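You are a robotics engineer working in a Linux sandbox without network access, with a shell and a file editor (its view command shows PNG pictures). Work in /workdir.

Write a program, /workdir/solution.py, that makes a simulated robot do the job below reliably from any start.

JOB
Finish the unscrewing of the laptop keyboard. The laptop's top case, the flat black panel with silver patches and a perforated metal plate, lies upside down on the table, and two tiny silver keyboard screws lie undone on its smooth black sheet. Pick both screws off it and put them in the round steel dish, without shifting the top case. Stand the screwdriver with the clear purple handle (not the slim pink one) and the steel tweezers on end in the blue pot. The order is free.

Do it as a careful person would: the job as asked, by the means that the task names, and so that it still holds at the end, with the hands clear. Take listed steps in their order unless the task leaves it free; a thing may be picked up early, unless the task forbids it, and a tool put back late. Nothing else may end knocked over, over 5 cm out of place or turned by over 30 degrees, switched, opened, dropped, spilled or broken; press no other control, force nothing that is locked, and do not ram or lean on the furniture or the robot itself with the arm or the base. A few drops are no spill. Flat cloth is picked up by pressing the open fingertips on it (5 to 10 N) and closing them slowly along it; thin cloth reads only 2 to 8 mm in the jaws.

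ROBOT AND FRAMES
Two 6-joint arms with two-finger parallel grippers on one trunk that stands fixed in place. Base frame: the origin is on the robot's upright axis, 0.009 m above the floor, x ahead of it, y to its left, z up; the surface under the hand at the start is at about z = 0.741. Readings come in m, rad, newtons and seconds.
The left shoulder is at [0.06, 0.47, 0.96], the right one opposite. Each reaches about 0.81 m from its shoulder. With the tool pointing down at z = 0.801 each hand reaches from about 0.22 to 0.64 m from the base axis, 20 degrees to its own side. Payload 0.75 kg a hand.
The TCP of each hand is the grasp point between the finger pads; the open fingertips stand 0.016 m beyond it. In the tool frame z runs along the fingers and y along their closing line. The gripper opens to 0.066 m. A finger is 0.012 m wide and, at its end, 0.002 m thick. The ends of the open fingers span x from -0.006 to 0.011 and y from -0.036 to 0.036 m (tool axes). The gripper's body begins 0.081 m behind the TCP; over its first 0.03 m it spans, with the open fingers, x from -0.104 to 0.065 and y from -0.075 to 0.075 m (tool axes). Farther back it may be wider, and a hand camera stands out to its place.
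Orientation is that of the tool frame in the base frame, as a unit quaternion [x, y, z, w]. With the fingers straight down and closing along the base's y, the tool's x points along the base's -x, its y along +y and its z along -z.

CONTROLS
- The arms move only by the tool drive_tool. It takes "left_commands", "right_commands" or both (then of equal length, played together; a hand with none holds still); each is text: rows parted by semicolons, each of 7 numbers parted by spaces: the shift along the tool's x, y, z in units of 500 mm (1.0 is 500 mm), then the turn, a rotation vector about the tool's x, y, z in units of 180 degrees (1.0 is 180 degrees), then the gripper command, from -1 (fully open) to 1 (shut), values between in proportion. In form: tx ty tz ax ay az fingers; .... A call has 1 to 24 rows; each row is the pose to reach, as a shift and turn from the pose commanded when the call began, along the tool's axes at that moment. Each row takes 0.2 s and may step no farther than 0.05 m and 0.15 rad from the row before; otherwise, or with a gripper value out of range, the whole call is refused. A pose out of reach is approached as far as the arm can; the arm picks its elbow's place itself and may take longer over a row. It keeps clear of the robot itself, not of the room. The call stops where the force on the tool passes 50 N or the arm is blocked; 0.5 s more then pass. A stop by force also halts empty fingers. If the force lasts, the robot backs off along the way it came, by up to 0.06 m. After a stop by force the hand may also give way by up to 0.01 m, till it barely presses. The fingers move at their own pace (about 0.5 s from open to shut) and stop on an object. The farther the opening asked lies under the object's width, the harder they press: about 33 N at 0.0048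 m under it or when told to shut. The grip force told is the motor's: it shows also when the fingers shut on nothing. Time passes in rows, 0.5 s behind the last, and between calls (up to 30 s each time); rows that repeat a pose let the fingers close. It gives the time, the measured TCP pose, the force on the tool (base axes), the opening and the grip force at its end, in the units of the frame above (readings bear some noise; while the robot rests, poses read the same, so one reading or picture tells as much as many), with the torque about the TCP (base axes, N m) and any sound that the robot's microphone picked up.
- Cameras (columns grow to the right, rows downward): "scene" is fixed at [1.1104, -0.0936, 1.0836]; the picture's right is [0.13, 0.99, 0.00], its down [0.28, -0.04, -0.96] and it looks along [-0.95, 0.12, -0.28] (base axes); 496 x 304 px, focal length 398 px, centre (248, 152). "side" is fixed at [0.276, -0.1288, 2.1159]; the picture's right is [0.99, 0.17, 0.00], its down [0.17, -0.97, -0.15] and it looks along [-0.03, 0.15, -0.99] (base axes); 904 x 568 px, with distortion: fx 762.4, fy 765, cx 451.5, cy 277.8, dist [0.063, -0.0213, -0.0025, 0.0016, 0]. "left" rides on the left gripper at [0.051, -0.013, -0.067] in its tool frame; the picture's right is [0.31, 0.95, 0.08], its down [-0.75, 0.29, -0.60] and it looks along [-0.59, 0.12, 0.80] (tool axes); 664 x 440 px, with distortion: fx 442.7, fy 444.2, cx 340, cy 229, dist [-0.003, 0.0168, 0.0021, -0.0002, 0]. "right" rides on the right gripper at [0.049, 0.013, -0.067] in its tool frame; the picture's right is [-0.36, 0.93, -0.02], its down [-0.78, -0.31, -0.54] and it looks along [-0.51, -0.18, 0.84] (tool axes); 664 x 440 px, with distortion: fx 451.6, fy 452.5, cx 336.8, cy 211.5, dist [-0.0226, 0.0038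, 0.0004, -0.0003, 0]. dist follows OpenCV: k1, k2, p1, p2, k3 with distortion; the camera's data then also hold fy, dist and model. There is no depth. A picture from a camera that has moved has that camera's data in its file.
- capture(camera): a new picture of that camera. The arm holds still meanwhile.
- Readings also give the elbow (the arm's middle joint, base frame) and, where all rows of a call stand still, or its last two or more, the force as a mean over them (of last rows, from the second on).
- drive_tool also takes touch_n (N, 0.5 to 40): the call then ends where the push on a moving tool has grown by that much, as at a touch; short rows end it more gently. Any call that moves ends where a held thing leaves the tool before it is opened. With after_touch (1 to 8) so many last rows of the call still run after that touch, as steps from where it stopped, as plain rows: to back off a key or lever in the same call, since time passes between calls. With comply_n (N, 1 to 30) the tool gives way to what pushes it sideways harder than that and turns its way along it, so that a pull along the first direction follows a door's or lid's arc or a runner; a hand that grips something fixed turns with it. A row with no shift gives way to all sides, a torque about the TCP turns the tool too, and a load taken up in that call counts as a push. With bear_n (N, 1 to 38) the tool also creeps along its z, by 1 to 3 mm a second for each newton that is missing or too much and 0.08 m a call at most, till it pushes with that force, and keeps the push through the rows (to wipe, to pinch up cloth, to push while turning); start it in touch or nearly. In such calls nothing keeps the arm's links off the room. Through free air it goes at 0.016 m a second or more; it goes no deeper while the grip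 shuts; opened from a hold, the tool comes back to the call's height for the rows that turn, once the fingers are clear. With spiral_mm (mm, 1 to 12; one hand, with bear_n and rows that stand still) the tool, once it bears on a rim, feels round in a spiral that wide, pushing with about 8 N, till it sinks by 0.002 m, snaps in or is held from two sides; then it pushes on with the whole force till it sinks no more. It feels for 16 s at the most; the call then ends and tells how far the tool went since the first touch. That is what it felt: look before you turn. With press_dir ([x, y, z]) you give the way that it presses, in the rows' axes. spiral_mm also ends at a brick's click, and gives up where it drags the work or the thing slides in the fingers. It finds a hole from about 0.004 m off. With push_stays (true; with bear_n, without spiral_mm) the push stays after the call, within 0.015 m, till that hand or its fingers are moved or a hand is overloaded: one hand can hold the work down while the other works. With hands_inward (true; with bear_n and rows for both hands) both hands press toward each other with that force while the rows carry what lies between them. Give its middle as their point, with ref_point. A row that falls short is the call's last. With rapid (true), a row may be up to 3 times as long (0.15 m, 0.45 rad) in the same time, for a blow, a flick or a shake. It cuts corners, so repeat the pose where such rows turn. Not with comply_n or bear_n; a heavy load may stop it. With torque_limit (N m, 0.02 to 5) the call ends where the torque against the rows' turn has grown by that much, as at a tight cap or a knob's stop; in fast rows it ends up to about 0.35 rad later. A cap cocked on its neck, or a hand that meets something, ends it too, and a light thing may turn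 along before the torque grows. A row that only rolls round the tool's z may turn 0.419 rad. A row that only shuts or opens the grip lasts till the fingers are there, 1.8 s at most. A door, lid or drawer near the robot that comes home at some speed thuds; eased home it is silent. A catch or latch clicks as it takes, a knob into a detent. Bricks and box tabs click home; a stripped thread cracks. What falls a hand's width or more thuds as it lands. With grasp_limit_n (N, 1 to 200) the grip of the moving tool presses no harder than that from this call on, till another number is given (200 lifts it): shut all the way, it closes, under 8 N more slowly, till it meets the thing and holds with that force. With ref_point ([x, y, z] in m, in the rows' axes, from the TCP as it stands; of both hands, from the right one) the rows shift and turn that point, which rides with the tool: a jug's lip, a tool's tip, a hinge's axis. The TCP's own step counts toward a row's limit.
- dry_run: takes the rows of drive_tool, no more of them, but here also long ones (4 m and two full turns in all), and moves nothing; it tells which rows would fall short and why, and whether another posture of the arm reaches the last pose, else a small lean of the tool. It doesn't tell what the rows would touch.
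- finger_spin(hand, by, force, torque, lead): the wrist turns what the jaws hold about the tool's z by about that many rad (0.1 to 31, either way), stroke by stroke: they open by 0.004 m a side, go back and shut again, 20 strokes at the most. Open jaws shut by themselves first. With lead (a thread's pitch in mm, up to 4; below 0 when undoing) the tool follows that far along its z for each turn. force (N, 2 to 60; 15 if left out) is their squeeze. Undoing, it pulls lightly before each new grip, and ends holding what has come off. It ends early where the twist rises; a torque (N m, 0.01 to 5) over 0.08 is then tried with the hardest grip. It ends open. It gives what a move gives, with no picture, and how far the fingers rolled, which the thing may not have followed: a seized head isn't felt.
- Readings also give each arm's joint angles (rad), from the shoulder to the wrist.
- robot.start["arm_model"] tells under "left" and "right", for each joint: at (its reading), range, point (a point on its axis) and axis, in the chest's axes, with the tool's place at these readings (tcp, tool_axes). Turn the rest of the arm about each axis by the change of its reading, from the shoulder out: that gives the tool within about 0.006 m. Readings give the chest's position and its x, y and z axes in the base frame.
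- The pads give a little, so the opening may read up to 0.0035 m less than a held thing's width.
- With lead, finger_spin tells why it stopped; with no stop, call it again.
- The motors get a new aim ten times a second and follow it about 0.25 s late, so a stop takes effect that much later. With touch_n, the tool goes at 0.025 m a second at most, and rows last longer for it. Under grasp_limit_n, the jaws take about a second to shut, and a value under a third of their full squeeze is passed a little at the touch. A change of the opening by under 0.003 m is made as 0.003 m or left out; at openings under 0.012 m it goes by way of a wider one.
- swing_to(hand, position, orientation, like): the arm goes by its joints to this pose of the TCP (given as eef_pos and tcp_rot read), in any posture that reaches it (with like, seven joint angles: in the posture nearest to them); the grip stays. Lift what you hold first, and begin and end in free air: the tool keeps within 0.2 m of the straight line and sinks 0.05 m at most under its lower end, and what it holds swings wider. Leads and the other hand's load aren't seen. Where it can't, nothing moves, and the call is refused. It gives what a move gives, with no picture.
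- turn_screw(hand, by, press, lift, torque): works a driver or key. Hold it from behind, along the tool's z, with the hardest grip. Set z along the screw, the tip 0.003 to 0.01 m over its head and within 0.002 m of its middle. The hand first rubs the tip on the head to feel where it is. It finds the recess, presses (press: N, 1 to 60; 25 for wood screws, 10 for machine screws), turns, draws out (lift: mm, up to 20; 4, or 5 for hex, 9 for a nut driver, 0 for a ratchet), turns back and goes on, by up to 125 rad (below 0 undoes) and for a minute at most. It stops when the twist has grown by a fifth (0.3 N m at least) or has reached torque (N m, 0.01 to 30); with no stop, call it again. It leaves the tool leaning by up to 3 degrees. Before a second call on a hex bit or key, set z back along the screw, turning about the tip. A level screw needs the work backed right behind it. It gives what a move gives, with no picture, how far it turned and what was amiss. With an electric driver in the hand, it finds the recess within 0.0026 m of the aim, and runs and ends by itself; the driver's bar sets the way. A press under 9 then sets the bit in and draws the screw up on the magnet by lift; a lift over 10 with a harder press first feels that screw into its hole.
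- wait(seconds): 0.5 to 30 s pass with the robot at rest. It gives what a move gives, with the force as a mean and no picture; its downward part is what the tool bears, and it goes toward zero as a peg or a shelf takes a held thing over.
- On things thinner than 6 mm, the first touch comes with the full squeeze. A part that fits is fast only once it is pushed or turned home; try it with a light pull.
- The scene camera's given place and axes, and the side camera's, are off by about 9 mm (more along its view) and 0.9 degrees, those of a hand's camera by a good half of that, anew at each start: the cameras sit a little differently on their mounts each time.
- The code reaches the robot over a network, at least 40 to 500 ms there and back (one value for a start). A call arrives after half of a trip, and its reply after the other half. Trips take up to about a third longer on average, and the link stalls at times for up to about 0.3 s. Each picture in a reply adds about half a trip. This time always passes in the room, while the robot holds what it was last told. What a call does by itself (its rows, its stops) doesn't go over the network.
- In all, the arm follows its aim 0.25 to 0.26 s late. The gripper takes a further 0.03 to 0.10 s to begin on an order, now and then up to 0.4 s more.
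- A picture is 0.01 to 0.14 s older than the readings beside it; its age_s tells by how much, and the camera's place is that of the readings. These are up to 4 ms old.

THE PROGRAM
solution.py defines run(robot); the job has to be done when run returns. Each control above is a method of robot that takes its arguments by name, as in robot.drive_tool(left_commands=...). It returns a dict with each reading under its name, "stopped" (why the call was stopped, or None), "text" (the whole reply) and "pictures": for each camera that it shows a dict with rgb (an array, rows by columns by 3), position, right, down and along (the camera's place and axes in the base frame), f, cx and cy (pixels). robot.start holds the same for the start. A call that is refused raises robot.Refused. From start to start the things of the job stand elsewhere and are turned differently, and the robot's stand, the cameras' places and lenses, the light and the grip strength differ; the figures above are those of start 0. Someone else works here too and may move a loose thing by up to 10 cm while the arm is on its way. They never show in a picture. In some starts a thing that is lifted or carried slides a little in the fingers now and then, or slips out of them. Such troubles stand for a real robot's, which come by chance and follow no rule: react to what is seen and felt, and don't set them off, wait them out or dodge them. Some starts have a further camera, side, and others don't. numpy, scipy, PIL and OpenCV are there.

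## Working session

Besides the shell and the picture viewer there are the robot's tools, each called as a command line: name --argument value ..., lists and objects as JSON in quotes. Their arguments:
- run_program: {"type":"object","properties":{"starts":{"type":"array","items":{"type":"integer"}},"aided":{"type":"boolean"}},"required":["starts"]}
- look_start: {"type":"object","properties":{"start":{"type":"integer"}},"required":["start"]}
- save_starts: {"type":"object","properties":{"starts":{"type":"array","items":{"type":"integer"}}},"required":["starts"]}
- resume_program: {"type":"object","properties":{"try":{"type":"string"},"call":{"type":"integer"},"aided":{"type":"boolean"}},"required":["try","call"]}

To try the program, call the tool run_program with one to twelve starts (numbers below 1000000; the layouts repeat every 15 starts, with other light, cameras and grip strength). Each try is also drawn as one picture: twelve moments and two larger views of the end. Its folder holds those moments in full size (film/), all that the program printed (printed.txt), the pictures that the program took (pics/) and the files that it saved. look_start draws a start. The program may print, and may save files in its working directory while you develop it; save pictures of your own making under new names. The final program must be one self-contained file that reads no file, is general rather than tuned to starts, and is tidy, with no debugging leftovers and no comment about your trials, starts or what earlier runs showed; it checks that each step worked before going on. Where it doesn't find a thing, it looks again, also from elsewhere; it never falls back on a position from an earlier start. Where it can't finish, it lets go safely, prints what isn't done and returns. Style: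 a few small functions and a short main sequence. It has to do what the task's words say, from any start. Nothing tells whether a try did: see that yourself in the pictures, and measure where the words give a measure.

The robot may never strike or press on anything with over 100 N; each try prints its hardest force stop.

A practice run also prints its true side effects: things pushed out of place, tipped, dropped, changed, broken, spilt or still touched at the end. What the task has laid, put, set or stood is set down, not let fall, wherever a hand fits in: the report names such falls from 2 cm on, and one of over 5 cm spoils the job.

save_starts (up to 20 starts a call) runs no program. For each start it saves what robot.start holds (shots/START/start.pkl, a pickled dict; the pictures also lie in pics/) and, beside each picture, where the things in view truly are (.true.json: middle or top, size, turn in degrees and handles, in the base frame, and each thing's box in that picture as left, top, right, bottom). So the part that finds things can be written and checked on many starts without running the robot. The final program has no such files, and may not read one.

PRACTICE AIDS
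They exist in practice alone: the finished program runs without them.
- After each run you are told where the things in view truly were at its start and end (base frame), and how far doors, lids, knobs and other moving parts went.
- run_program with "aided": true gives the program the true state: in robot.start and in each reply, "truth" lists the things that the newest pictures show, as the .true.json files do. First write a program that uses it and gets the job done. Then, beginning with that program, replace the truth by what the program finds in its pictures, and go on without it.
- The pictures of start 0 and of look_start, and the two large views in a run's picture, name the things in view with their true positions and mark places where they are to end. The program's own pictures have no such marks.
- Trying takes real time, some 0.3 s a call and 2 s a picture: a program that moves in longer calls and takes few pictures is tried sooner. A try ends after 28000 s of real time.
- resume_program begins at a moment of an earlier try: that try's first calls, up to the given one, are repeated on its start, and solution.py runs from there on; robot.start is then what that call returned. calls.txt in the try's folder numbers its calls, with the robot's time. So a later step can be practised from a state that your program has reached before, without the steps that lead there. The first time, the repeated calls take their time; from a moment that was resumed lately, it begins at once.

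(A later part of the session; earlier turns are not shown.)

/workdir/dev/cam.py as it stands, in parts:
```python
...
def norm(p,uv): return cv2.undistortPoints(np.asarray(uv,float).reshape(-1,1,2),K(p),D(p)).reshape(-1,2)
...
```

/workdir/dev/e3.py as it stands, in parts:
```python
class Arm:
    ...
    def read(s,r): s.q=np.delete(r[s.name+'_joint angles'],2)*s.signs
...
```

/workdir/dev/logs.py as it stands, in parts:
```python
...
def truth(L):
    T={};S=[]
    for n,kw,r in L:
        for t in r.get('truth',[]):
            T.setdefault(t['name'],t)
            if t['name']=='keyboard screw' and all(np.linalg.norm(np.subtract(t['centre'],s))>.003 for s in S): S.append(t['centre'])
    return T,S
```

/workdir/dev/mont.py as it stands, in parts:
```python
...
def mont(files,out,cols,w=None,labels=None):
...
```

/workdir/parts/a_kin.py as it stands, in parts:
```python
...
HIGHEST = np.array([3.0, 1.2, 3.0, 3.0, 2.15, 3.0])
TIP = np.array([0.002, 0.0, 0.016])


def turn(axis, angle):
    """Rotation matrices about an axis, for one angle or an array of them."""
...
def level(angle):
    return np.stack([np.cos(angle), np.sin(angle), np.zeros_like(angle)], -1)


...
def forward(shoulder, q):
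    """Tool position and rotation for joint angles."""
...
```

```bash
cd /workdir && cat dev/wrap.py dev/logs.py dev/e3.py dev/cal0.py dev/cal1.py dev/mont.py
```

```text
# ---- development wrapper ----
import pickle as _pickle, traceback as _tb
np.set_printoptions(precision=4, suppress=True, linewidth=170)
class _Rec:
    def __init__(s, robot):
        s._r = robot; s.start = robot.start; s.Refused = robot.Refused; s.log = []; s.T = {}; s.screws = []; s.t = 0; s.keep('start', {}, robot.start)
    def keep(s, n, kw, r):
        c = dict(r); c['pictures'] = {k: dict(p, rgb=None) for k, p in r.get('pictures', {}).items()}
        for k, p in r.get('pictures', {}).items(): c['pictures'][k]['png'] = cv2.imencode('.png', p['rgb'])[1].tobytes()
        s.log.append((n, kw, c)); s.t = r.get('t', s.t)
        for t in r.get('truth', []): s.T[t['name']] = t
        s.screws = [t for t in r.get('truth', []) if t['name'] == 'keyboard screw'] or s.screws
    def __getattr__(s, n):
        def f(**kw):
            try: r = getattr(s._r, n)(**kw)
            except s.Refused as e:
                print('REFUSED', n, str(e)[:300]); raise
            s.keep(n, kw, r)
            if r.get('stopped'): print('STOPPED', len(s.log) - 1, r['stopped'])
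            return r
        return f
_run = run
def run(robot):
    global REC
    REC = _Rec(robot)
    try: _run(REC)
    except Exception: print(_tb.format_exc())
    finally: _pickle.dump(REC.log, open('log.pkl', 'wb'))
    print(' \n' * 1500)
import pickle,cv2,numpy as np
def load(run,pics=True):
    L=pickle.load(open(f'/workdir/runs/{run}/log.pkl','rb'));last=None
    for n,kw,r in L:
        if 't' in r: last=r
        r['last']=last
        for p in r.get('pictures',{}).values():
            if pics: p['rgb']=cv2.imdecode(np.frombuffer(p['png'],np.uint8),1)
            del p['png']
    return L
def truth(L):
    T={};S=[]
    for n,kw,r in L:
        for t in r.get('truth',[]):
            T.setdefault(t['name'],t)
            if t['name']=='keyboard screw' and all(np.linalg.norm(np.subtract(t['centre'],s))>.003 for s in S): S.append(t['centre'])
    return T,S

class Arm:
    def __init__(s,robot,name):
        s.robot,s.name=robot,name;m=-1 if name=='left' else 1
        s.signs=np.array([m,1,1,m,1,m]);s.shoulder=np.array([.06,-.47*m,.96]);s.read(robot.start)
    def read(s,r): s.q=np.delete(r[s.name+'_joint angles'],2)*s.signs
    def swing(s,q):
        p,R=forward(s.shoulder,q)
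        try: s.robot.swing_to(hand=s.name,position=p.tolist(),orientation=Rotation.from_matrix(R).as_quat().tolist(),like=np.insert(q*s.signs,2,0).tolist())
        except s.robot.Refused: return False
        s.read(s.robot.wait(seconds=0.7));return True
    def snap(s): return s.robot.capture(camera=s.name)['pictures'][s.name]
PARK=np.array([0,-0.5,1.9,0,1.7,0])
def table_points(p):
    im=cv2.GaussianBlur(p['rgb'],(0,0),2)[4::8,4::8].astype(float);v,u=np.nonzero((im[...,0]>1.5*im[...,1])&(im[...,0]>2*im[...,2])&(im[...,0]>40))
    d=p['along']+np.outer((u*8+4-p['cx'])/p['f'],p['right'])+np.outer((v*8+4-p['cy'])/p['f'],p['down']);d=d[d[:,2]<-.05]
    return p['position']+d*((0.75-p['position'][2])/d[:,2:])
def run(robot):
    arms=[Arm(robot,n) for n in('left','right')];rng=np.random.default_rng(int(robot.start['left_eef_pos'][0]*1e4))
    W=table_points(robot.start['pictures']['scene'])
    for a in arms: a.swing(PARK)
    for c in ('scene','side'): robot.capture(camera=c)
    for a in arms:
        k=0
        for az in np.radians(np.arange(-140,81,14))*a.signs[0]:
            if (np.linalg.norm((W-a.shoulder-0.5*level(az))[:,:2],axis=1)<0.15).sum()<2: continue
            q=[[az,-0.1,1.5,0,2.05,0],[az,0.3,1.05,0,2.0,0]][k%2];k+=1
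            if a.swing(np.array(q)): a.snap()
        print(a.name,k);a.swing(PARK)
    robot.log.append(('mark',{},{}))
    for a in arms:
        for n in ('laptop top case','steel screw dish','blue tool pot','clear purple screwdriver','steel tweezers'):
            if n not in robot.T: print('missing',n);continue
            c=np.array(robot.T[n]['centre'])
            if n[0]=='l': c=c+level(np.radians(robot.T[n]['yaw']-90))*0.05-level(np.radians(robot.T[n]['yaw']))*0.03
            if np.linalg.norm((c-a.shoulder)[:2])>0.75: continue
            for dist in (0.28,0.24,0.2):
                tilt,az,spin=choices([0,.2,.4,.6,.8],np.arange(12)*np.pi/6,np.arange(12)*np.pi/6)
                V=turn(Z,az)@turn(Y,tilt)@turn(Z,spin-az)@DOWN;R=V@turn(Y,0.56);P=c-(dist+0.04*(n[0]=='b'))*V[:,:,2]-R@[.05,0,-.066]
                q=inverse(a.shoulder,P,R);ok=((q>LOWEST)&(q<HIGHEST)).all(1)&(P[:,2]>0.865)&((P[:,0]>0.25)|(abs(P[:,1])>0.68))
                if not ok.any(): print('no view',a.name,n,dist);continue
                cost=tilt+rng.random(len(q))*3+0.1*abs(q[:,5]);i=np.argmin(np.where(ok,cost,99))
                if a.swing(q[i]): a.snap();robot.log[-1][1]['aim']=n
        a.swing(PARK)
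import sys,glob,os,time;sys.path.insert(0,'/workdir/dev')
from logs import *
exec(open('/workdir/parts/a_kin.py').read())
np.set_printoptions(precision=1,suppress=True,linewidth=190)
FINGER = np.array([[.0131,.0149,-.014],[.0069,.0022,.016],[.0069,0,.016],[-.0028,0,.016],[-.0133,.0028,-.014]])
class View:
    def __init__(s,p,hand=None,q=None,width=None):
        s.rgb=p['rgb'];s.p=p;s.hand=hand;s.q=q;s.width=width
        s.focal=np.array([p['f'],p.get('fy',p['f'])]);s.centre=np.array([p['cx'],p['cy']]);s.dist=np.array(p.get('dist',np.zeros(5)),float)
        s.position=np.array(p['position']);s.axes=np.c_[p['right'],p['down'],p['along']]
        if hand:
            s.sh=np.array([.06,.47 if hand=='left' else -.47,.96]);t,R=forward(s.sh,q);s.mount=R.T@(s.position-t),R.T@s.axes
    def pixels(s,local):
        xy=np.clip(local[...,:2]/np.maximum(local[...,2:],1e-6),-1.6,1.6);x,y=xy[...,0],xy[...,1];r=x*x+y*y;k1,k2,p1,p2,_=s.dist;g=1+k1*r+k2*r*r+2*p1*y+2*p2*x
        return np.stack([x*g+p2*r,y*g+p1*r],-1)*s.focal+s.centre
    def project(s,P): return s.pixels((P-s.position)@s.axes)
def fingers(width): return [((FINGER+Y*width/2)*[1,s,1])[::s] for s in(1,-1)]
def fit_mount(views):
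    v=views[0];g=np.log(np.percentile([w.rgb.max(2) for w in views],80,axis=0).clip(0,110)+10.)
    O=np.array([[a+(b-a)*f,a+(b-a)*(f+.01)] for P in fingers(0.066) for a,b in zip(P,P[1:]) if np.linalg.norm(a-b)>.005 for f in np.linspace(.08,.92,10)])
    def edge(shift,img,gap):
        uv=v.pixels((O-v.mount[0]-shift/1000)@v.mount[1]);t=uv[:,1]-uv[:,0];n=t[:,::-1]*[-gap,gap]/np.linalg.norm(t,axis=1)[:,None]
        a,b=(map_coordinates(img,(uv[:,0]+k*n).T[::-1],order=1,mode='nearest') for k in(-1,1));return np.mean(a-b)
    x=np.zeros(3)
    for gap in(24,12,6,3,1.5):
        img=cv2.GaussianBlur(np.exp(g) if gap<4 else g,(0,0),gap)
        r=minimize(edge,x,(img,gap),'Nelder-Mead',options=dict(initial_simplex=x+np.eye(4,3,-1)*gap/4,xatol=.03,fatol=1));x=r.x
    return x/1000,r.fun
def wood(rgb):
    r,g,b=np.moveaxis(rgb.astype(np.float32)+6,-1,0);return (r>1.4*g)&(g>1.2*b)
sift=cv2.SIFT_create(1000,contrastThreshold=0.012)
def features(v,shift):
    m=np.zeros(v.rgb.shape[:2],np.uint8);m[3:-3,3:-3]=1
    for P in fingers(v.width):
        u=v.pixels((P-v.mount[0]-shift)@v.mount[1]);u[0]+=20*(u[0]-u[1]);u[4]+=20*(u[4]-u[3]);cv2.fillPoly(m,[np.int32(u)],0)
    c=v.position+v.axes[:,2]*(0.755-v.position[2])/v.axes[2,2];d=np.linalg.norm(c-v.position);res=d/450
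    a,b=np.meshgrid(*[np.arange(-360,360)*res]*2);G=c+a[...,None]*X-b[...,None]*Y
    uv=v.project(G).astype(np.float32);im=cv2.remap(v.rgb,uv,None,cv2.INTER_CUBIC);ok=cv2.erode(cv2.remap(m,uv,None,cv2.INTER_NEAREST),np.ones((13,13)))
    g=np.log(im.mean(2,dtype=np.float32)+15);g=np.uint8(np.clip(128+110*(g-cv2.GaussianBlur(g,(0,0),12)),0,255))
    k,v.desc=sift.detectAndCompute(g,ok);xy=np.array([p.pt for p in k]).reshape(-1,2)-360
    v.spots=c+xy[:,:1]*res*X-xy[:,1:]*res*Y;v.rays=(v.spots-v.position)@v.axes;w=cv2.blur(wood(im).astype(np.float32),(15,15));ij=np.int32(xy+360);v.onwood=w[ij[:,1],ij[:,0]]>.8
def match(a,b):
    if len(a.spots)<8 or len(b.spots)<8: return []
    m=np.array([(x.queryIdx,x.trainIdx) for x,y in cv2.BFMatcher().knnMatch(a.desc,b.desc,k=2) if x.distance<.8*y.distance],int).reshape(-1,2)
    m=m[np.linalg.norm(a.spots[m[:,0]]-b.spots[m[:,1]],axis=1)<.09];m=m[np.unique(a.spots[m[:,0],0],return_index=True)[1]];m=m[np.unique(b.spots[m[:,1],0],return_index=True)[1]]
    if len(m)<8: return []
    H,inl=cv2.findHomography(a.spots[m[:,0],:2],b.spots[m[:,1],:2],cv2.RANSAC,.003)
    m=m[inl[:,0]>0] if H is not None else []
    return m if len(m)>=8 else []
def views_of(L):
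    V=[]
    for n,kw,r in L:
        if n=='capture' and kw['camera'] in('left','right'):
            h=kw['camera'];m=-1 if h=='left' else 1;v=View(r['pictures'][h],h,np.delete(r['last'][h+'_joint angles'],2)*[m,1,1,m,1,m],r['last'][h+'_width']);v.aim=kw.get('aim');V.append(v)
    return V
if __name__=='__main__':
  import pnp
  for f in sorted(glob.glob('/workdir/runs/00[56]_*'))[int(sys.argv[1])::2]:
    run=f.split('/')[-1];L=load(run);V=views_of(L);T,S=truth(L);t0=time.time();sh={}
    for h in('left','right'):
        W=[v for v in V if v.hand==h and not v.aim]
        if W: sh[h],sc=fit_mount(W);print(run,h,len(W),sh[h]*1000,round(sc,1),fit_mount([v for v in V if v.hand==h][-6:])[0]*1000,end=' | ')
    for v in V: features(v,sh[v.hand])
    M=[(i,j,m) for i in range(len(V)) for j in range(i) if len(m:=match(V[i],V[j]))]
    print(len(V),len(M),round(time.time()-t0))
    case=T['laptop top case'];c=np.array(case['centre']);c[2]=case['foot_top_z'][0]+0.0055
    for v in V:
        v.true=pnp.truepose(v.p,c,np.radians(case['yaw'])) if v.aim=='laptop top case' else None;v.rgb=None;v.p=None;v.desc=None
    pickle.dump(([v.__dict__ for v in V],M,sh,T),open(f'/workdir/dev/{run}_m.pkl','wb'))
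import sys,glob,os,time,pickle;sys.path.insert(0,'/workdir/dev')
from types import SimpleNamespace as NS
exec(open('/workdir/parts/a_kin.py').read())
np.set_printoptions(precision=1,suppress=True,linewidth=190)
def load(q):
    q=np.moveaxis(q,-1,0);e=q[1]+q[2];se,ce=np.sin(e),np.cos(e)
    out=se*np.cos(q[4])+ce*np.cos(q[3])*np.sin(q[4]);el=4.2*se+1.1*out
    return np.stack([0*e,6.6*np.sin(q[1]+.15)+el,el,-1.1*se*np.sin(q[3])*np.sin(q[4]),1.1*(ce*np.sin(q[4])+se*np.cos(q[3])*np.cos(q[4])),0*e],-1)
def solve(V,M,sh,sig,verbose=False):
    hand=np.array([v.hand=='right' for v in V],int);Q=np.array([v.q for v in V]);MP=np.array([v.mount[0]+sh[v.hand] for v in V]);MA=np.array([v.mount[1] for v in V]);TAU=load(Q)
    I,J,A,B,W=[np.array(a) for a in zip(*[(i,j,V[i].rays[a],V[j].rays[b],V[i].onwood[a]) for i,j,m in M for a,b in m[np.random.default_rng(0).permutation(len(m))[:20]]])]
    def poses(x):
        x=(x[1:].reshape(2,-1)*sig)[hand];t,R=forward(np.array([v.sh for v in V]),Q+x[:,:6]+x[:,12:18]*TAU+x[:,18:24]*np.tanh(TAU/.05));C=Rotation.from_rotvec(x[:,6:9]).as_matrix()
        return t+np.einsum('nij,nj->ni',R,TIP+np.einsum('nij,nj->ni',C,MP+x[:,9:12]-TIP)),R@C@MA
    def res(x):
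        P,R=poses(x);z=.75+x[0]*.012+np.where(W,0,.0055)
        a=np.einsum('nij,nj->ni',R[I],A);b=np.einsum('nij,nj->ni',R[J],B);a/=a[:,2:];b/=b[:,2:]
        ha,hb=P[I,2]-z,P[J,2]-z;e=(P[I]-a*ha[:,None]-P[J]+b*hb[:,None])[:,:2];g=(a-b)[:,:2];n=np.linalg.norm(g,axis=1)+1e-9;g=g/n[:,None];s=(ha+hb)*.001
        r=np.stack([(e[:,0]*g[:,1]-e[:,1]*g[:,0])/s,(e*g).sum(1)/np.hypot(s,n*np.where(W,.001,.002))]);r=r/(1+(r*r).sum(0))**.3
        return np.r_[r.ravel()*.5,x]
    s=least_squares(res,np.zeros(1+2*len(sig)),ftol=1e-4);return s,poses(s.x)
base=[.005,.012,.015,.03,.03,.03]+[.006]*3+[.0003]*3
for f in sorted(glob.glob('/workdir/dev/*_m.pkl'))[int(sys.argv[1])::2]:
    V,M,sh,T=pickle.load(open(f,'rb'));V=[NS(**v) for v in V];print(f[13:-6],'wood',np.mean(np.concatenate([V[i].onwood[m[:20,0]] for i,j,m in M])).round(2))
    for name,sig in [('off',base+[0]*12),('all',base+[0,.003,.005,.03,.03,0]+[0,0,0,.01,.01,0])]:
        sig=np.array(sig);s,(P,R)=solve(V,M,sh,sig);E=[]
        for v,p,r in zip(V,P,R):
            if v.true and np.linalg.norm(v.true[1]-p)<.04:
                Rt,t,n=v.true;Xt=t+Rt[:,2]*(0.755-t[2])/Rt[2,2];E.append(np.r_[(p+r@Rt.T@(Xt-t)-Xt)*1000,np.degrees(Rotation.from_matrix(r@Rt.T).as_rotvec())])
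        print('  ',name,'cost',round(s.cost,1),'table err',round((.75+s.x[0]*.012-T['blue tool pot']['foot_top_z'][0])*1000,1),'pnp mean',np.mean(E,0),'sd',np.std(E,0))
    for x in s.x[1:].reshape(2,-1)*sig*1000:
        if abs(x).max()>0: print('       ',x[:6].round(),x[[13,14,15,16]],x[[21,22]])
import sys,cv2,numpy as np
def mont(files,out,cols,w=None,labels=None):
    ims=[]
    for i,f in enumerate(files):
        im=cv2.imread(f) if isinstance(f,str) else f.copy()
        if im is None: continue
        if w: im=cv2.resize(im,(w,int(im.shape[0]*w/im.shape[1])),interpolation=cv2.INTER_AREA if w<im.shape[1] else cv2.INTER_CUBIC)
        lab=labels[i] if labels else (f[-32:] if isinstance(f,str) else str(i))
        cv2.putText(im,lab,(3,12),0,0.4,(0,255,255),1)
        ims.append(im)
    H=max(i.shape[0] for i in ims);W=max(i.shape[1] for i in ims)
    rows=(len(ims)+cols-1)//cols
    M=np.zeros((rows*H,cols*W,3),np.uint8)
    for k,im in enumerate(ims):
        M[k//cols*H:k//cols*H+im.shape[0],k%cols*W:k%cols*W+im.shape[1]]=im
    cv2.imwrite(out,M)
if __name__=='__main__':
    mont(sys.argv[4:],sys.argv[1],int(sys.argv[2]),int(sys.argv[3]))
```

View /workdir/start0/pics/000_side.png

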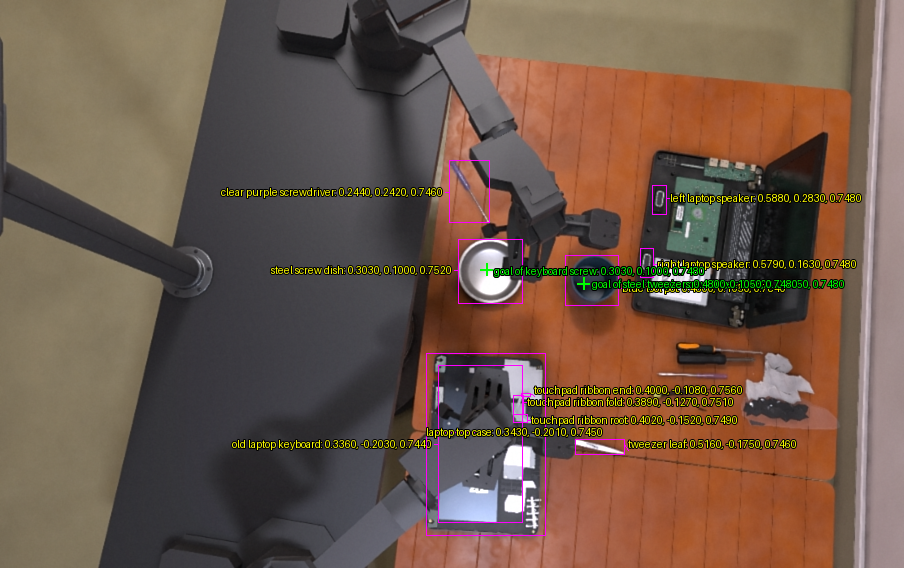

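View /workdir/start0/pics/000_scene.png

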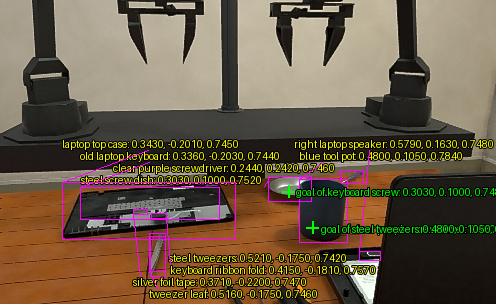

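```bash
cd /workdir && cat > parts/b_view.py <<'EOF'


# ---------------------------------------------------------------- pictures and self-calibration

FINGER = np.array([[.0131, .0149, -.014], [.0069, .0022, .016], [.0069, 0, .016], [-.0028, 0, .016],
                   [-.0133, .0028, -.014]])
SHEET = 0.0055
# Spread of the unknowns of one arm: joint offsets, the camera's turn and shift, the joints' give under load.
SPREAD = np.array([.005, .012, .015, .03, .03, .03] + [.006] * 3 + [.0003] * 3 + [0, .003, .005, .02, .02, 0])


def fingers(width):
    """Outlines of the two fingertips in the tool frame."""
    return [((FINGER + Y * width / 2) * [1, side, 1])[::side] for side in (1, -1)]


def wood(rgb):
    r, g, b = np.moveaxis(rgb.astype(np.float32) + 6, -1, 0)
    return (r > 1.4 * g) & (g > 1.2 * b)


def brightness(rgb):
    return np.log(rgb.mean(-1, dtype=np.float32) + 15)


class View:
    """A picture from a hand camera, with the camera's place as calibrated."""

    def __init__(self, picture, arm):
        self.rgb, self.arm, self.q, self.width = picture["rgb"], arm, arm.q, arm.width
        self.focal = np.array([picture["f"], picture.get("fy", picture["f"])])
        self.middle = np.array([picture["cx"], picture["cy"]])
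        self.dist = picture.get("dist", np.zeros(5))
        position, rotation = forward(arm.shoulder, arm.q)
        self.mount = rotation.T @ (picture["position"] - position)
        self.mount_axes = rotation.T @ np.column_stack([picture[k] for k in ("right", "down", "along")])
        self.position, self.axes = camera_pose(arm.shoulder, arm.q, arm.errors, self.mount + arm.bracket, self.mount_axes)

    def pixels(self, local):
        x, y = np.moveaxis(np.clip(local[..., :2] / np.maximum(local[..., 2:], 1e-6), -1.6, 1.6), -1, 0)
        k1, k2, p1, p2, _ = self.dist
        square = x * x + y * y
        gain = 1 + k1 * square + k2 * square**2 + 2 * p1 * y + 2 * p2 * x
        return np.stack([x * gain + p2 * square, y * gain + p1 * square], -1) * self.focal + self.middle

    def project(self, points):
        return self.pixels((points - self.position) @ self.axes)

    def project_tool(self, points):
        return self.pixels((points - self.mount - self.arm.bracket) @ self.mount_axes)

    def clear(self):
        """Mask of the pixels that the fingers leave free."""
        mask = np.zeros(self.rgb.shape[:2], np.uint8)
        mask[3:-3, 3:-3] = 1
        for outline in map(self.project_tool, fingers(self.width)):
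            outline[[0, 4]] += 20 * (outline[[0, 4]] - outline[[1, 3]])
            cv2.fillPoly(mask, [np.int32(outline)], 0)
        return cv2.erode(mask, np.ones((9, 9)))

    def sample(self, points):
        """Colours at a grid of points in the room, and which of them the picture shows."""
        where = self.project(points).astype(np.float32)
        return cv2.remap(self.rgb, where, None, cv2.INTER_CUBIC), cv2.remap(self.clear(), where, None, cv2.INTER_NEAREST)

    def gaze(self, height):
        """Where the middle of the picture meets a level plane."""
        return self.position + self.axes[:, 2] * (height - self.position[2]) / self.axes[2, 2]


def camera_pose(shoulder, q, errors, mount, mount_axes):
    position, rotation = forward(shoulder, true_angles(q, errors))
    twist = Rotation.from_rotvec(errors[..., 6:9]).as_matrix()
    local = TIP[:, None] + twist @ (mount + errors[..., 9:12] - TIP)[..., None]
    return position + (rotation @ local)[..., 0], rotation @ twist @ mount_axes


def grid(centre, half_length, half_width, step, angle=0.0):
    """A level grid of points whose columns run along the angle."""
    along, across = (np.arange(-round(half / step), round(half / step) + 1) * step for half in (half_length, half_width))
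    return centre + along[None, :, None] * level(angle) + across[:, None, None] * level(angle + np.pi / 2)


def fit_bracket(views):
    """How far the camera sits from its stated place, by where the open fingers show in its pictures."""
    light = np.percentile([view.rgb.max(2) for view in views], 80, axis=0).clip(0, 110) + 10.0
    edges = np.array([[a + (b - a) * f, a + (b - a) * (f + 0.01)]
                      for outline in fingers(OPEN) for a, b in zip(outline, outline[1:])
                      if np.linalg.norm(a - b) > 0.005 for f in np.linspace(0.08, 0.92, 10)])

    def contrast(shift, image, gap):
        start, end = np.moveaxis(views[0].project_tool(edges - shift), 1, 0)
        normal = (end - start)[:, ::-1] * [-gap, gap] / np.linalg.norm(end - start, axis=1, keepdims=True)
        inside, outside = (map_coordinates(image, p.T[::-1], order=1, mode="nearest") for p in (start - normal, start + normal))
        return np.mean(inside - outside)

    shift = np.zeros(3)
    for gap in (24, 12, 6, 3, 1.5):
        image = cv2.GaussianBlur(light if gap < 4 else np.log(light), (0, 0), gap)
        options = dict(initial_simplex=shift + np.eye(4, 3, -1) * gap / 4000, xatol=3e-5, fatol=1)
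        shift = minimize(contrast, shift, (image, gap), "Nelder-Mead", options=options).x
    return views[0].arm.bracket + shift


def describe(view, height):
    """Find the picture's keypoints on its top-down image."""
    centre = view.gaze(height)
    step = np.linalg.norm(centre - view.position) / 450
    rgb, seen = view.sample(grid(centre, 360 * step, 360 * step, step))
    light = brightness(rgb)
    detail = np.uint8(np.clip(128 + 110 * (light - cv2.GaussianBlur(light, (0, 0), 12)), 0, 255))
    keys, view.looks = cv2.SIFT_create(1000, contrastThreshold=0.012).detectAndCompute(detail, cv2.erode(seen, np.ones((9, 9))))
    cells = np.array([key.pt for key in keys]).reshape(-1, 2)
    view.spots = centre + (cells - 360) * step @ np.eye(2, 3)
    view.rays = (view.spots - view.position) @ view.axes
    view.on_wood = map_coordinates(cv2.blur(np.float32(wood(rgb)), (15, 15)), cells.T[::-1], order=0) > 0.8


def match(a, b):
    """Up to twenty pairs of keypoints that two pictures share."""
    if min(len(a.spots), len(b.spots)) < 8:
        return []
    pairs = np.array([(best.queryIdx, best.trainIdx) for best, second in cv2.BFMatcher().knnMatch(a.looks, b.looks, k=2)
                      if best.distance < 0.8 * second.distance], int).reshape(-1, 2)
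    pairs = pairs[np.linalg.norm(a.spots[pairs[:, 0]] - b.spots[pairs[:, 1]], axis=1) < 0.09]
    for column, view in enumerate((a, b)):
        pairs = pairs[np.unique(view.spots[pairs[:, column], 0], return_index=True)[1]]
    if len(pairs) < 8:
        return []
    _, agree = cv2.findHomography(a.spots[pairs[:, 0], :2], b.spots[pairs[:, 1], :2], cv2.RANSAC, 0.003)
    if agree is None or agree.sum() < 8:
        return []
    return np.random.default_rng(0).permutation(pairs[agree[:, 0] > 0])[:20]


class Calibration:
    """Finds the arms' errors and the table's height by making overlapping pictures agree."""

    def __init__(self, arms):
        self.arms, self.views, self.ties, self.table = arms, [], [], TABLE
        self.unknowns = np.zeros(1 + 2 * len(SPREAD))

    def add(self, view):
        describe(view, self.table + SHEET)
        for index, other in enumerate(self.views):
            if np.linalg.norm(view.gaze(self.table) - other.gaze(self.table)) < 0.5:
                self.ties += [(len(self.views), index, view.rays[a], other.rays[b], view.on_wood[a]) for a, b in match(view, other)]
        self.views.append(view)

    def solve(self):
        if not self.ties:
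            return
        first, second, first_ray, second_ray, on_wood = map(np.array, zip(*self.ties))
        arm, shoulder, q, mount, mount_axes = map(np.array, zip(*[
            (self.arms.index(v.arm), v.arm.shoulder, v.q, v.mount + v.arm.bracket, v.mount_axes) for v in self.views]))

        def unpack(unknowns):
            errors = unknowns[1:].reshape(2, -1) * SPREAD
            return (TABLE + 0.012 * unknowns[0], errors) + camera_pose(shoulder, q, errors[arm], mount, mount_axes)

        def misfit(unknowns):
            table, _, position, axes = unpack(unknowns)
            a, b = (np.einsum("nij,nj->ni", axes[i], ray) for i, ray in ((first, first_ray), (second, second_ray)))
            a, b = a / a[:, 2:], b / b[:, 2:]
            over_a, over_b = (position[i, 2] - table - np.where(on_wood, 0, SHEET) for i in (first, second))
            gap = position[first] - a * over_a[:, None] - position[second] + b * over_b[:, None]
            parallax, blur = np.linalg.norm(a - b, axis=1) + 1e-9, 0.001 * (over_a + over_b)
            errors = np.stack([np.cross(gap, a - b)[:, 2] / blur,
                               (gap * (a - b)).sum(1) / np.hypot(blur, parallax * np.where(on_wood, 0.001, 0.002))]) / parallax
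            return np.append(0.5 * errors / (1 + (errors**2).sum(0))**0.3, unknowns)

        self.unknowns = least_squares(misfit, self.unknowns, ftol=1e-4).x
        self.table, errors, positions, axes = unpack(self.unknowns)
        self.arms[0].errors, self.arms[1].errors = errors
        for view, view.position, view.axes in zip(self.views, positions, axes):
            pass
EOF
python - <<'EOF'
s=open('/workdir/parts/a_kin.py').read()
s=s.replace('''TIP = np.array([0.002, 0.0, 0.016])
''','''TIP = np.array([0.002, 0.0, 0.016])
OPEN = 0.066
TABLE = 0.75
''')
s+='''

def load(q):
    """Torques of the arm's own weight on its joints, in N m."""
    _, lift, elbow, roll, pitch, _ = np.moveaxis(q, -1, 0)
    sine, cosine = np.sin(lift + elbow), np.cos(lift + elbow)
    fore = 4.2 * sine + 1.1 * (sine * np.cos(pitch) + cosine * np.cos(roll) * np.sin(pitch))
    return np.stack([0 * fore, 6.6 * np.sin(lift + 0.15) + fore, fore, -1.1 * sine * np.sin(roll) * np.sin(pitch),
                     1.1 * (cosine * np.sin(pitch) + sine * np.cos(roll) * np.cos(pitch)), 0 * fore], -1)


def true_angles(q, errors):
    return q + errors[..., :6] + errors[..., 12:] * load(q)
'''
open('/workdir/parts/a_kin.py','w').write(s)
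s=open('/workdir/parts/b_view.py').read()
s=s.replace('''        for view, view.position, view.axes in zip(self.views, positions, axes):
            pass
''','''        for index, view in enumerate(self.views):
            view.position, view.axes = positions[index], axes[index]
''')
open('/workdir/parts/b_view.py','w').write(s)
EOF
cat > dev/ds.py <<'EOF'
import sys,glob,os,time;sys.path.insert(0,'/workdir/dev')
import pickle,logs
from mont import mont
from types import SimpleNamespace as NS
for _f in sorted(glob.glob('/workdir/parts/*.py')): exec(compile(open(_f).read(),_f,'exec'))
np.set_printoptions(precision=2,suppress=True,linewidth=190)
cv2.setNumThreads(1)
class FakeArm:
    def __init__(s,n): s.name=n;m=-1 if n=='left' else 1;s.signs=np.array([m,1,1,m,1,m]);s.shoulder=np.array([.06,-.47*m,.96]);s.errors=np.zeros(18);s.bracket=np.zeros(3)
RUNS=[f.split('/')[-1] for f in sorted(glob.glob('/workdir/runs/00[56]_*'))]
def dataset(run):
    L=logs.load(run);T,S=logs.truth(L);A={n:FakeArm(n) for n in('left','right')};V=[]
    for n,kw,r in L:
        if n=='capture' and kw['camera'] in A:
            h=kw['camera'];a=A[h];a.q=np.delete(r['last'][h+'_joint angles'],2)*a.signs;a.width=r['last'][h+'_width'];v=View(r['pictures'][h],a);v.aim=kw.get('aim');V.append(v)
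    f=f'/workdir/dev/{run}_c.pkl'
    if not os.path.exists(f):
        t=time.time()
        for a in A.values():
            W=[v for v in V if v.arm is a and not v.aim]
            if W: a.bracket=fit_bracket(W)
        C=Calibration(list(A.values()));z=T['blue tool pot']['foot_top_z'][0]
        for v in V:
            if not v.aim: C.add(v)
        C.solve();z0=C.table;g0=np.array([v.gaze(z) for v in C.views])
        for v in V:
            if v.aim: C.add(v)
        C.solve();print(run,len(V),'table err sweep %.1f all %.1f'%((z0-z)*1000,(C.table-z)*1000),'shift max %.1f'%(np.linalg.norm(g0-[v.gaze(z) for v in C.views[:len(g0)]],axis=1).max()*1000),round(time.time()-t))
        pickle.dump(([(a.errors,a.bracket) for a in A.values()],[(v.position,v.axes) for v in V],C.table),open(f,'wb'))
    E,P,table=pickle.load(open(f,'rb'))
    for a,e in zip(A.values(),E): a.errors,a.bracket=e
    for v,p in zip(V,P): v.position,v.axes=p
    return V,T,S,table
if __name__=='__main__':
    for r in RUNS[int(sys.argv[1])::2]: dataset(r)
EOF
export OMP_NUM_THREADS=1; python dev/ds.py 0 > /tmp/a & python dev/ds.py 1; wait; cat /tmp/a
```

```text
005_start6 25 table err sweep -3.8 all -3.2 shift max 1.6 5
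006_start41 25 table err sweep -2.4 all 2.1 shift max 1.0 6
006_start44 45 table err sweep -1.3 all 0.2 shift max 1.6 12
006_start46 38 table err sweep 3.7 all 2.4 shift max 1.7 10
006_start48 25 table err sweep 0.4 all -1.1 shift max 2.5 6
006_start50 37 table err sweep -2.3 all 1.5 shift max 1.5 10
006_start53 37 table err sweep -1.1 all 0.7 shift max 0.8 9
005_start28 34 table err sweep -5.4 all -3.5 shift max 1.8 9
006_start40 24 table err sweep -2.6 all 0.1 shift max 3.1 5
006_start42 39 table err sweep 2.3 all -0.5 shift max 2.1 10
006_start45 38 table err sweep 3.5 all 0.5 shift max 1.5 10
006_start47 42 table err sweep 1.7 all -2.2 shift max 2.7 11
006_start49 37 table err sweep -0.3 all -1.6 shift max 1.7 9
006_start52 34 table err sweep 4.3 all -1.3 shift max 3.7 8
```

```bash
cd /workdir && cat > dev/crops.py <<'EOF'
from ds import *
for name,out in (('clear purple screwdriver','sd'),('steel tweezers','tw')):
    ims=[];lab=[]
    for run in RUNS:
        V,T,S,table=dataset(run);t=T[name];c=np.array(t['centre']);c[2]+=table-T['blue tool pot']['foot_top_z'][0];k=0
        if run==RUNS[0]: print(t)
        got=[]
        for v in V:
            im,seen=v.sample(grid(c,.085,.022,.0005,np.radians(t['yaw'])))
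            if seen.mean()>.97: got.append((im[...,::-1],run[-2:]+(' a' if v.aim==name else '')))
        got=got[:2]+[g for g in got if g[1][-1]=='a'][:2]
        for g in got: ims.append(g[0]);lab.append(g[1])
    mont(ims,f'/workdir/v/{out}.png',4,labels=lab)
EOF
cd dev && python crops.py
```

```text
{'name': 'clear purple screwdriver', 'centre': [0.461, 0.203, 0.756], 'size': [0.135, 0.014, 0.014], 'yaw': 129.0, 'tilt': 2, 'foot_top_z': [0.747, 0.765]}
{'name': 'steel tweezers', 'centre': [0.599, -0.158, 0.751], 'size': [0.125, 0.008, 0.001], 'yaw': 100.0, 'tilt': 0, 'foot_top_z': [0.751, 0.752]}
```

View /workdir/v/sd.png

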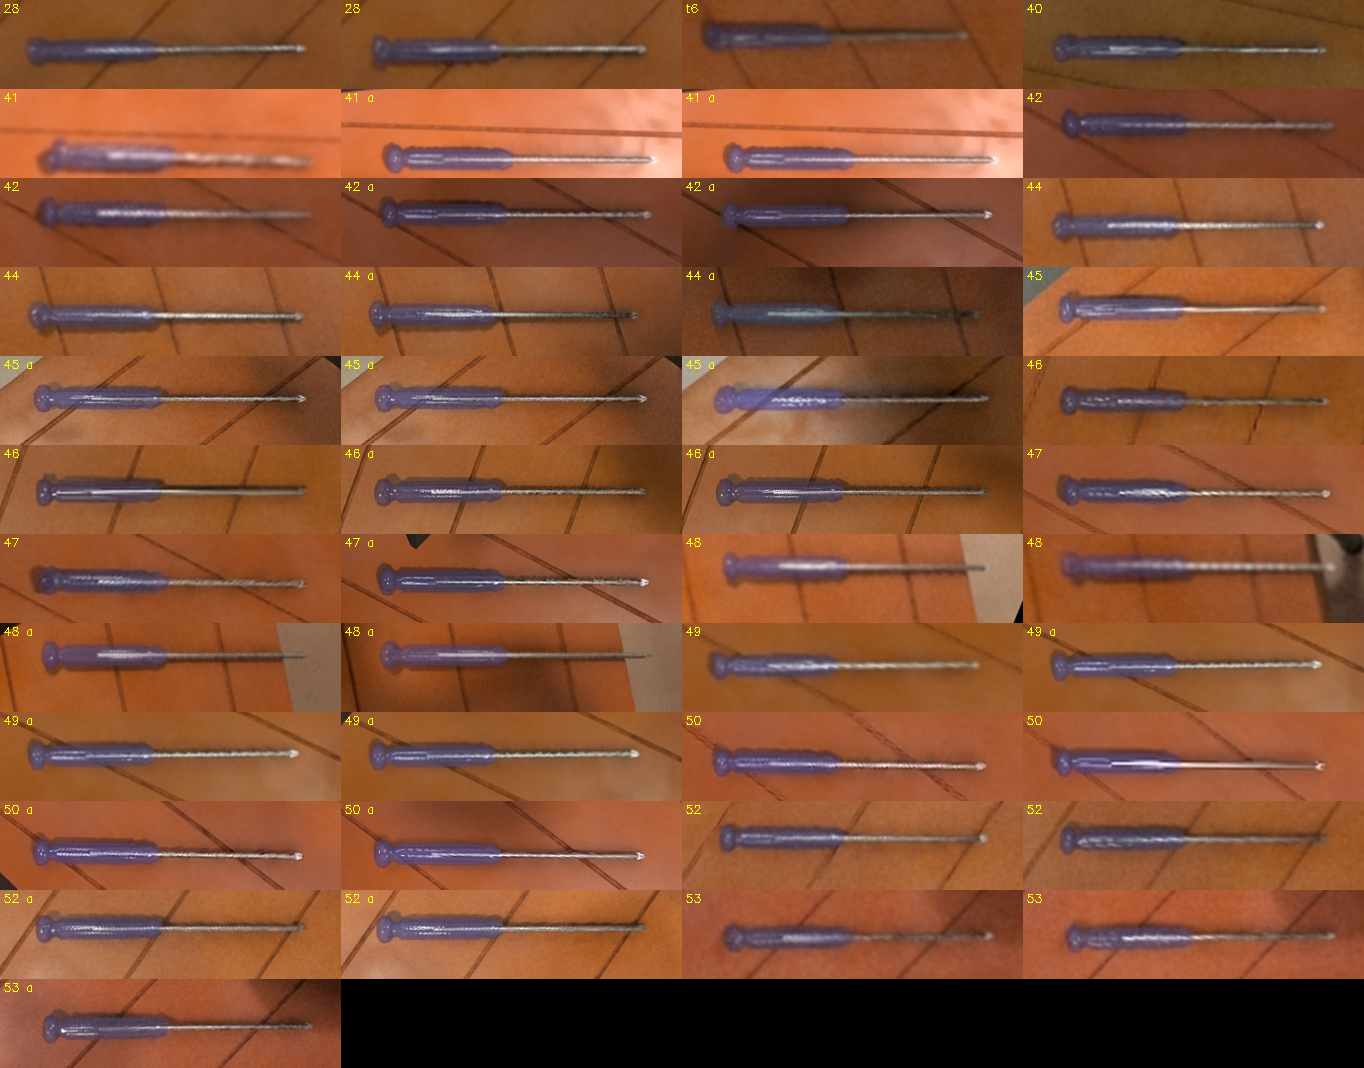

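View /workdir/v/tw.png

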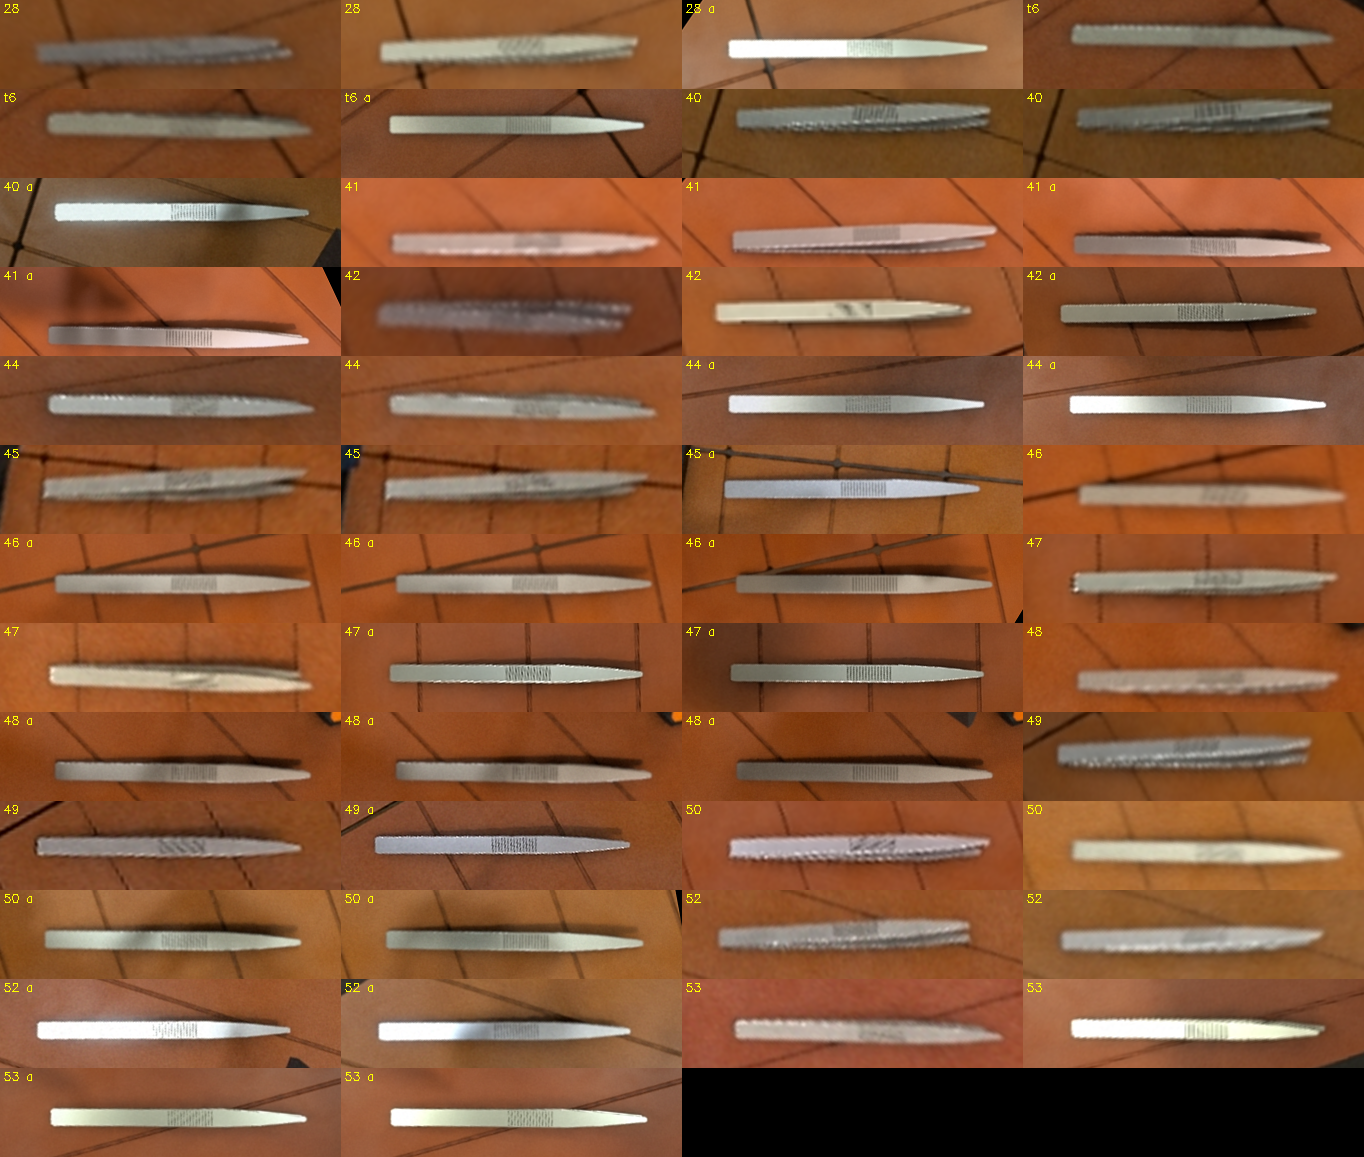

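```bash
cd /workdir && cat > dev/mos.py <<'EOF'
from ds import *
ims=[];lab=[];ims2=[]
for run in RUNS:
    V,T,S,table=dataset(run);G=grid(np.array([.45,0,table+.004]),.75,.42,.002,np.pi/2);acc=0;w=0
    for v in V:
        if v.aim: continue
        im,seen=v.sample(G);d=G-v.position;k=seen*(-d[...,2]/np.linalg.norm(d,axis=-1))**4*cv2.blur(seen.astype(np.float32),(31,31))**4
        acc=acc+im*k[...,None];w=w+k
    m=np.uint8(acc/(w[...,None]+1e-12));ims.append(m[...,::-1]);lab.append(run)
mont(ims,'/workdir/v/mos.png',3,560,labels=lab)
EOF
cd dev && python mos.py
```

```text
(no output)
```

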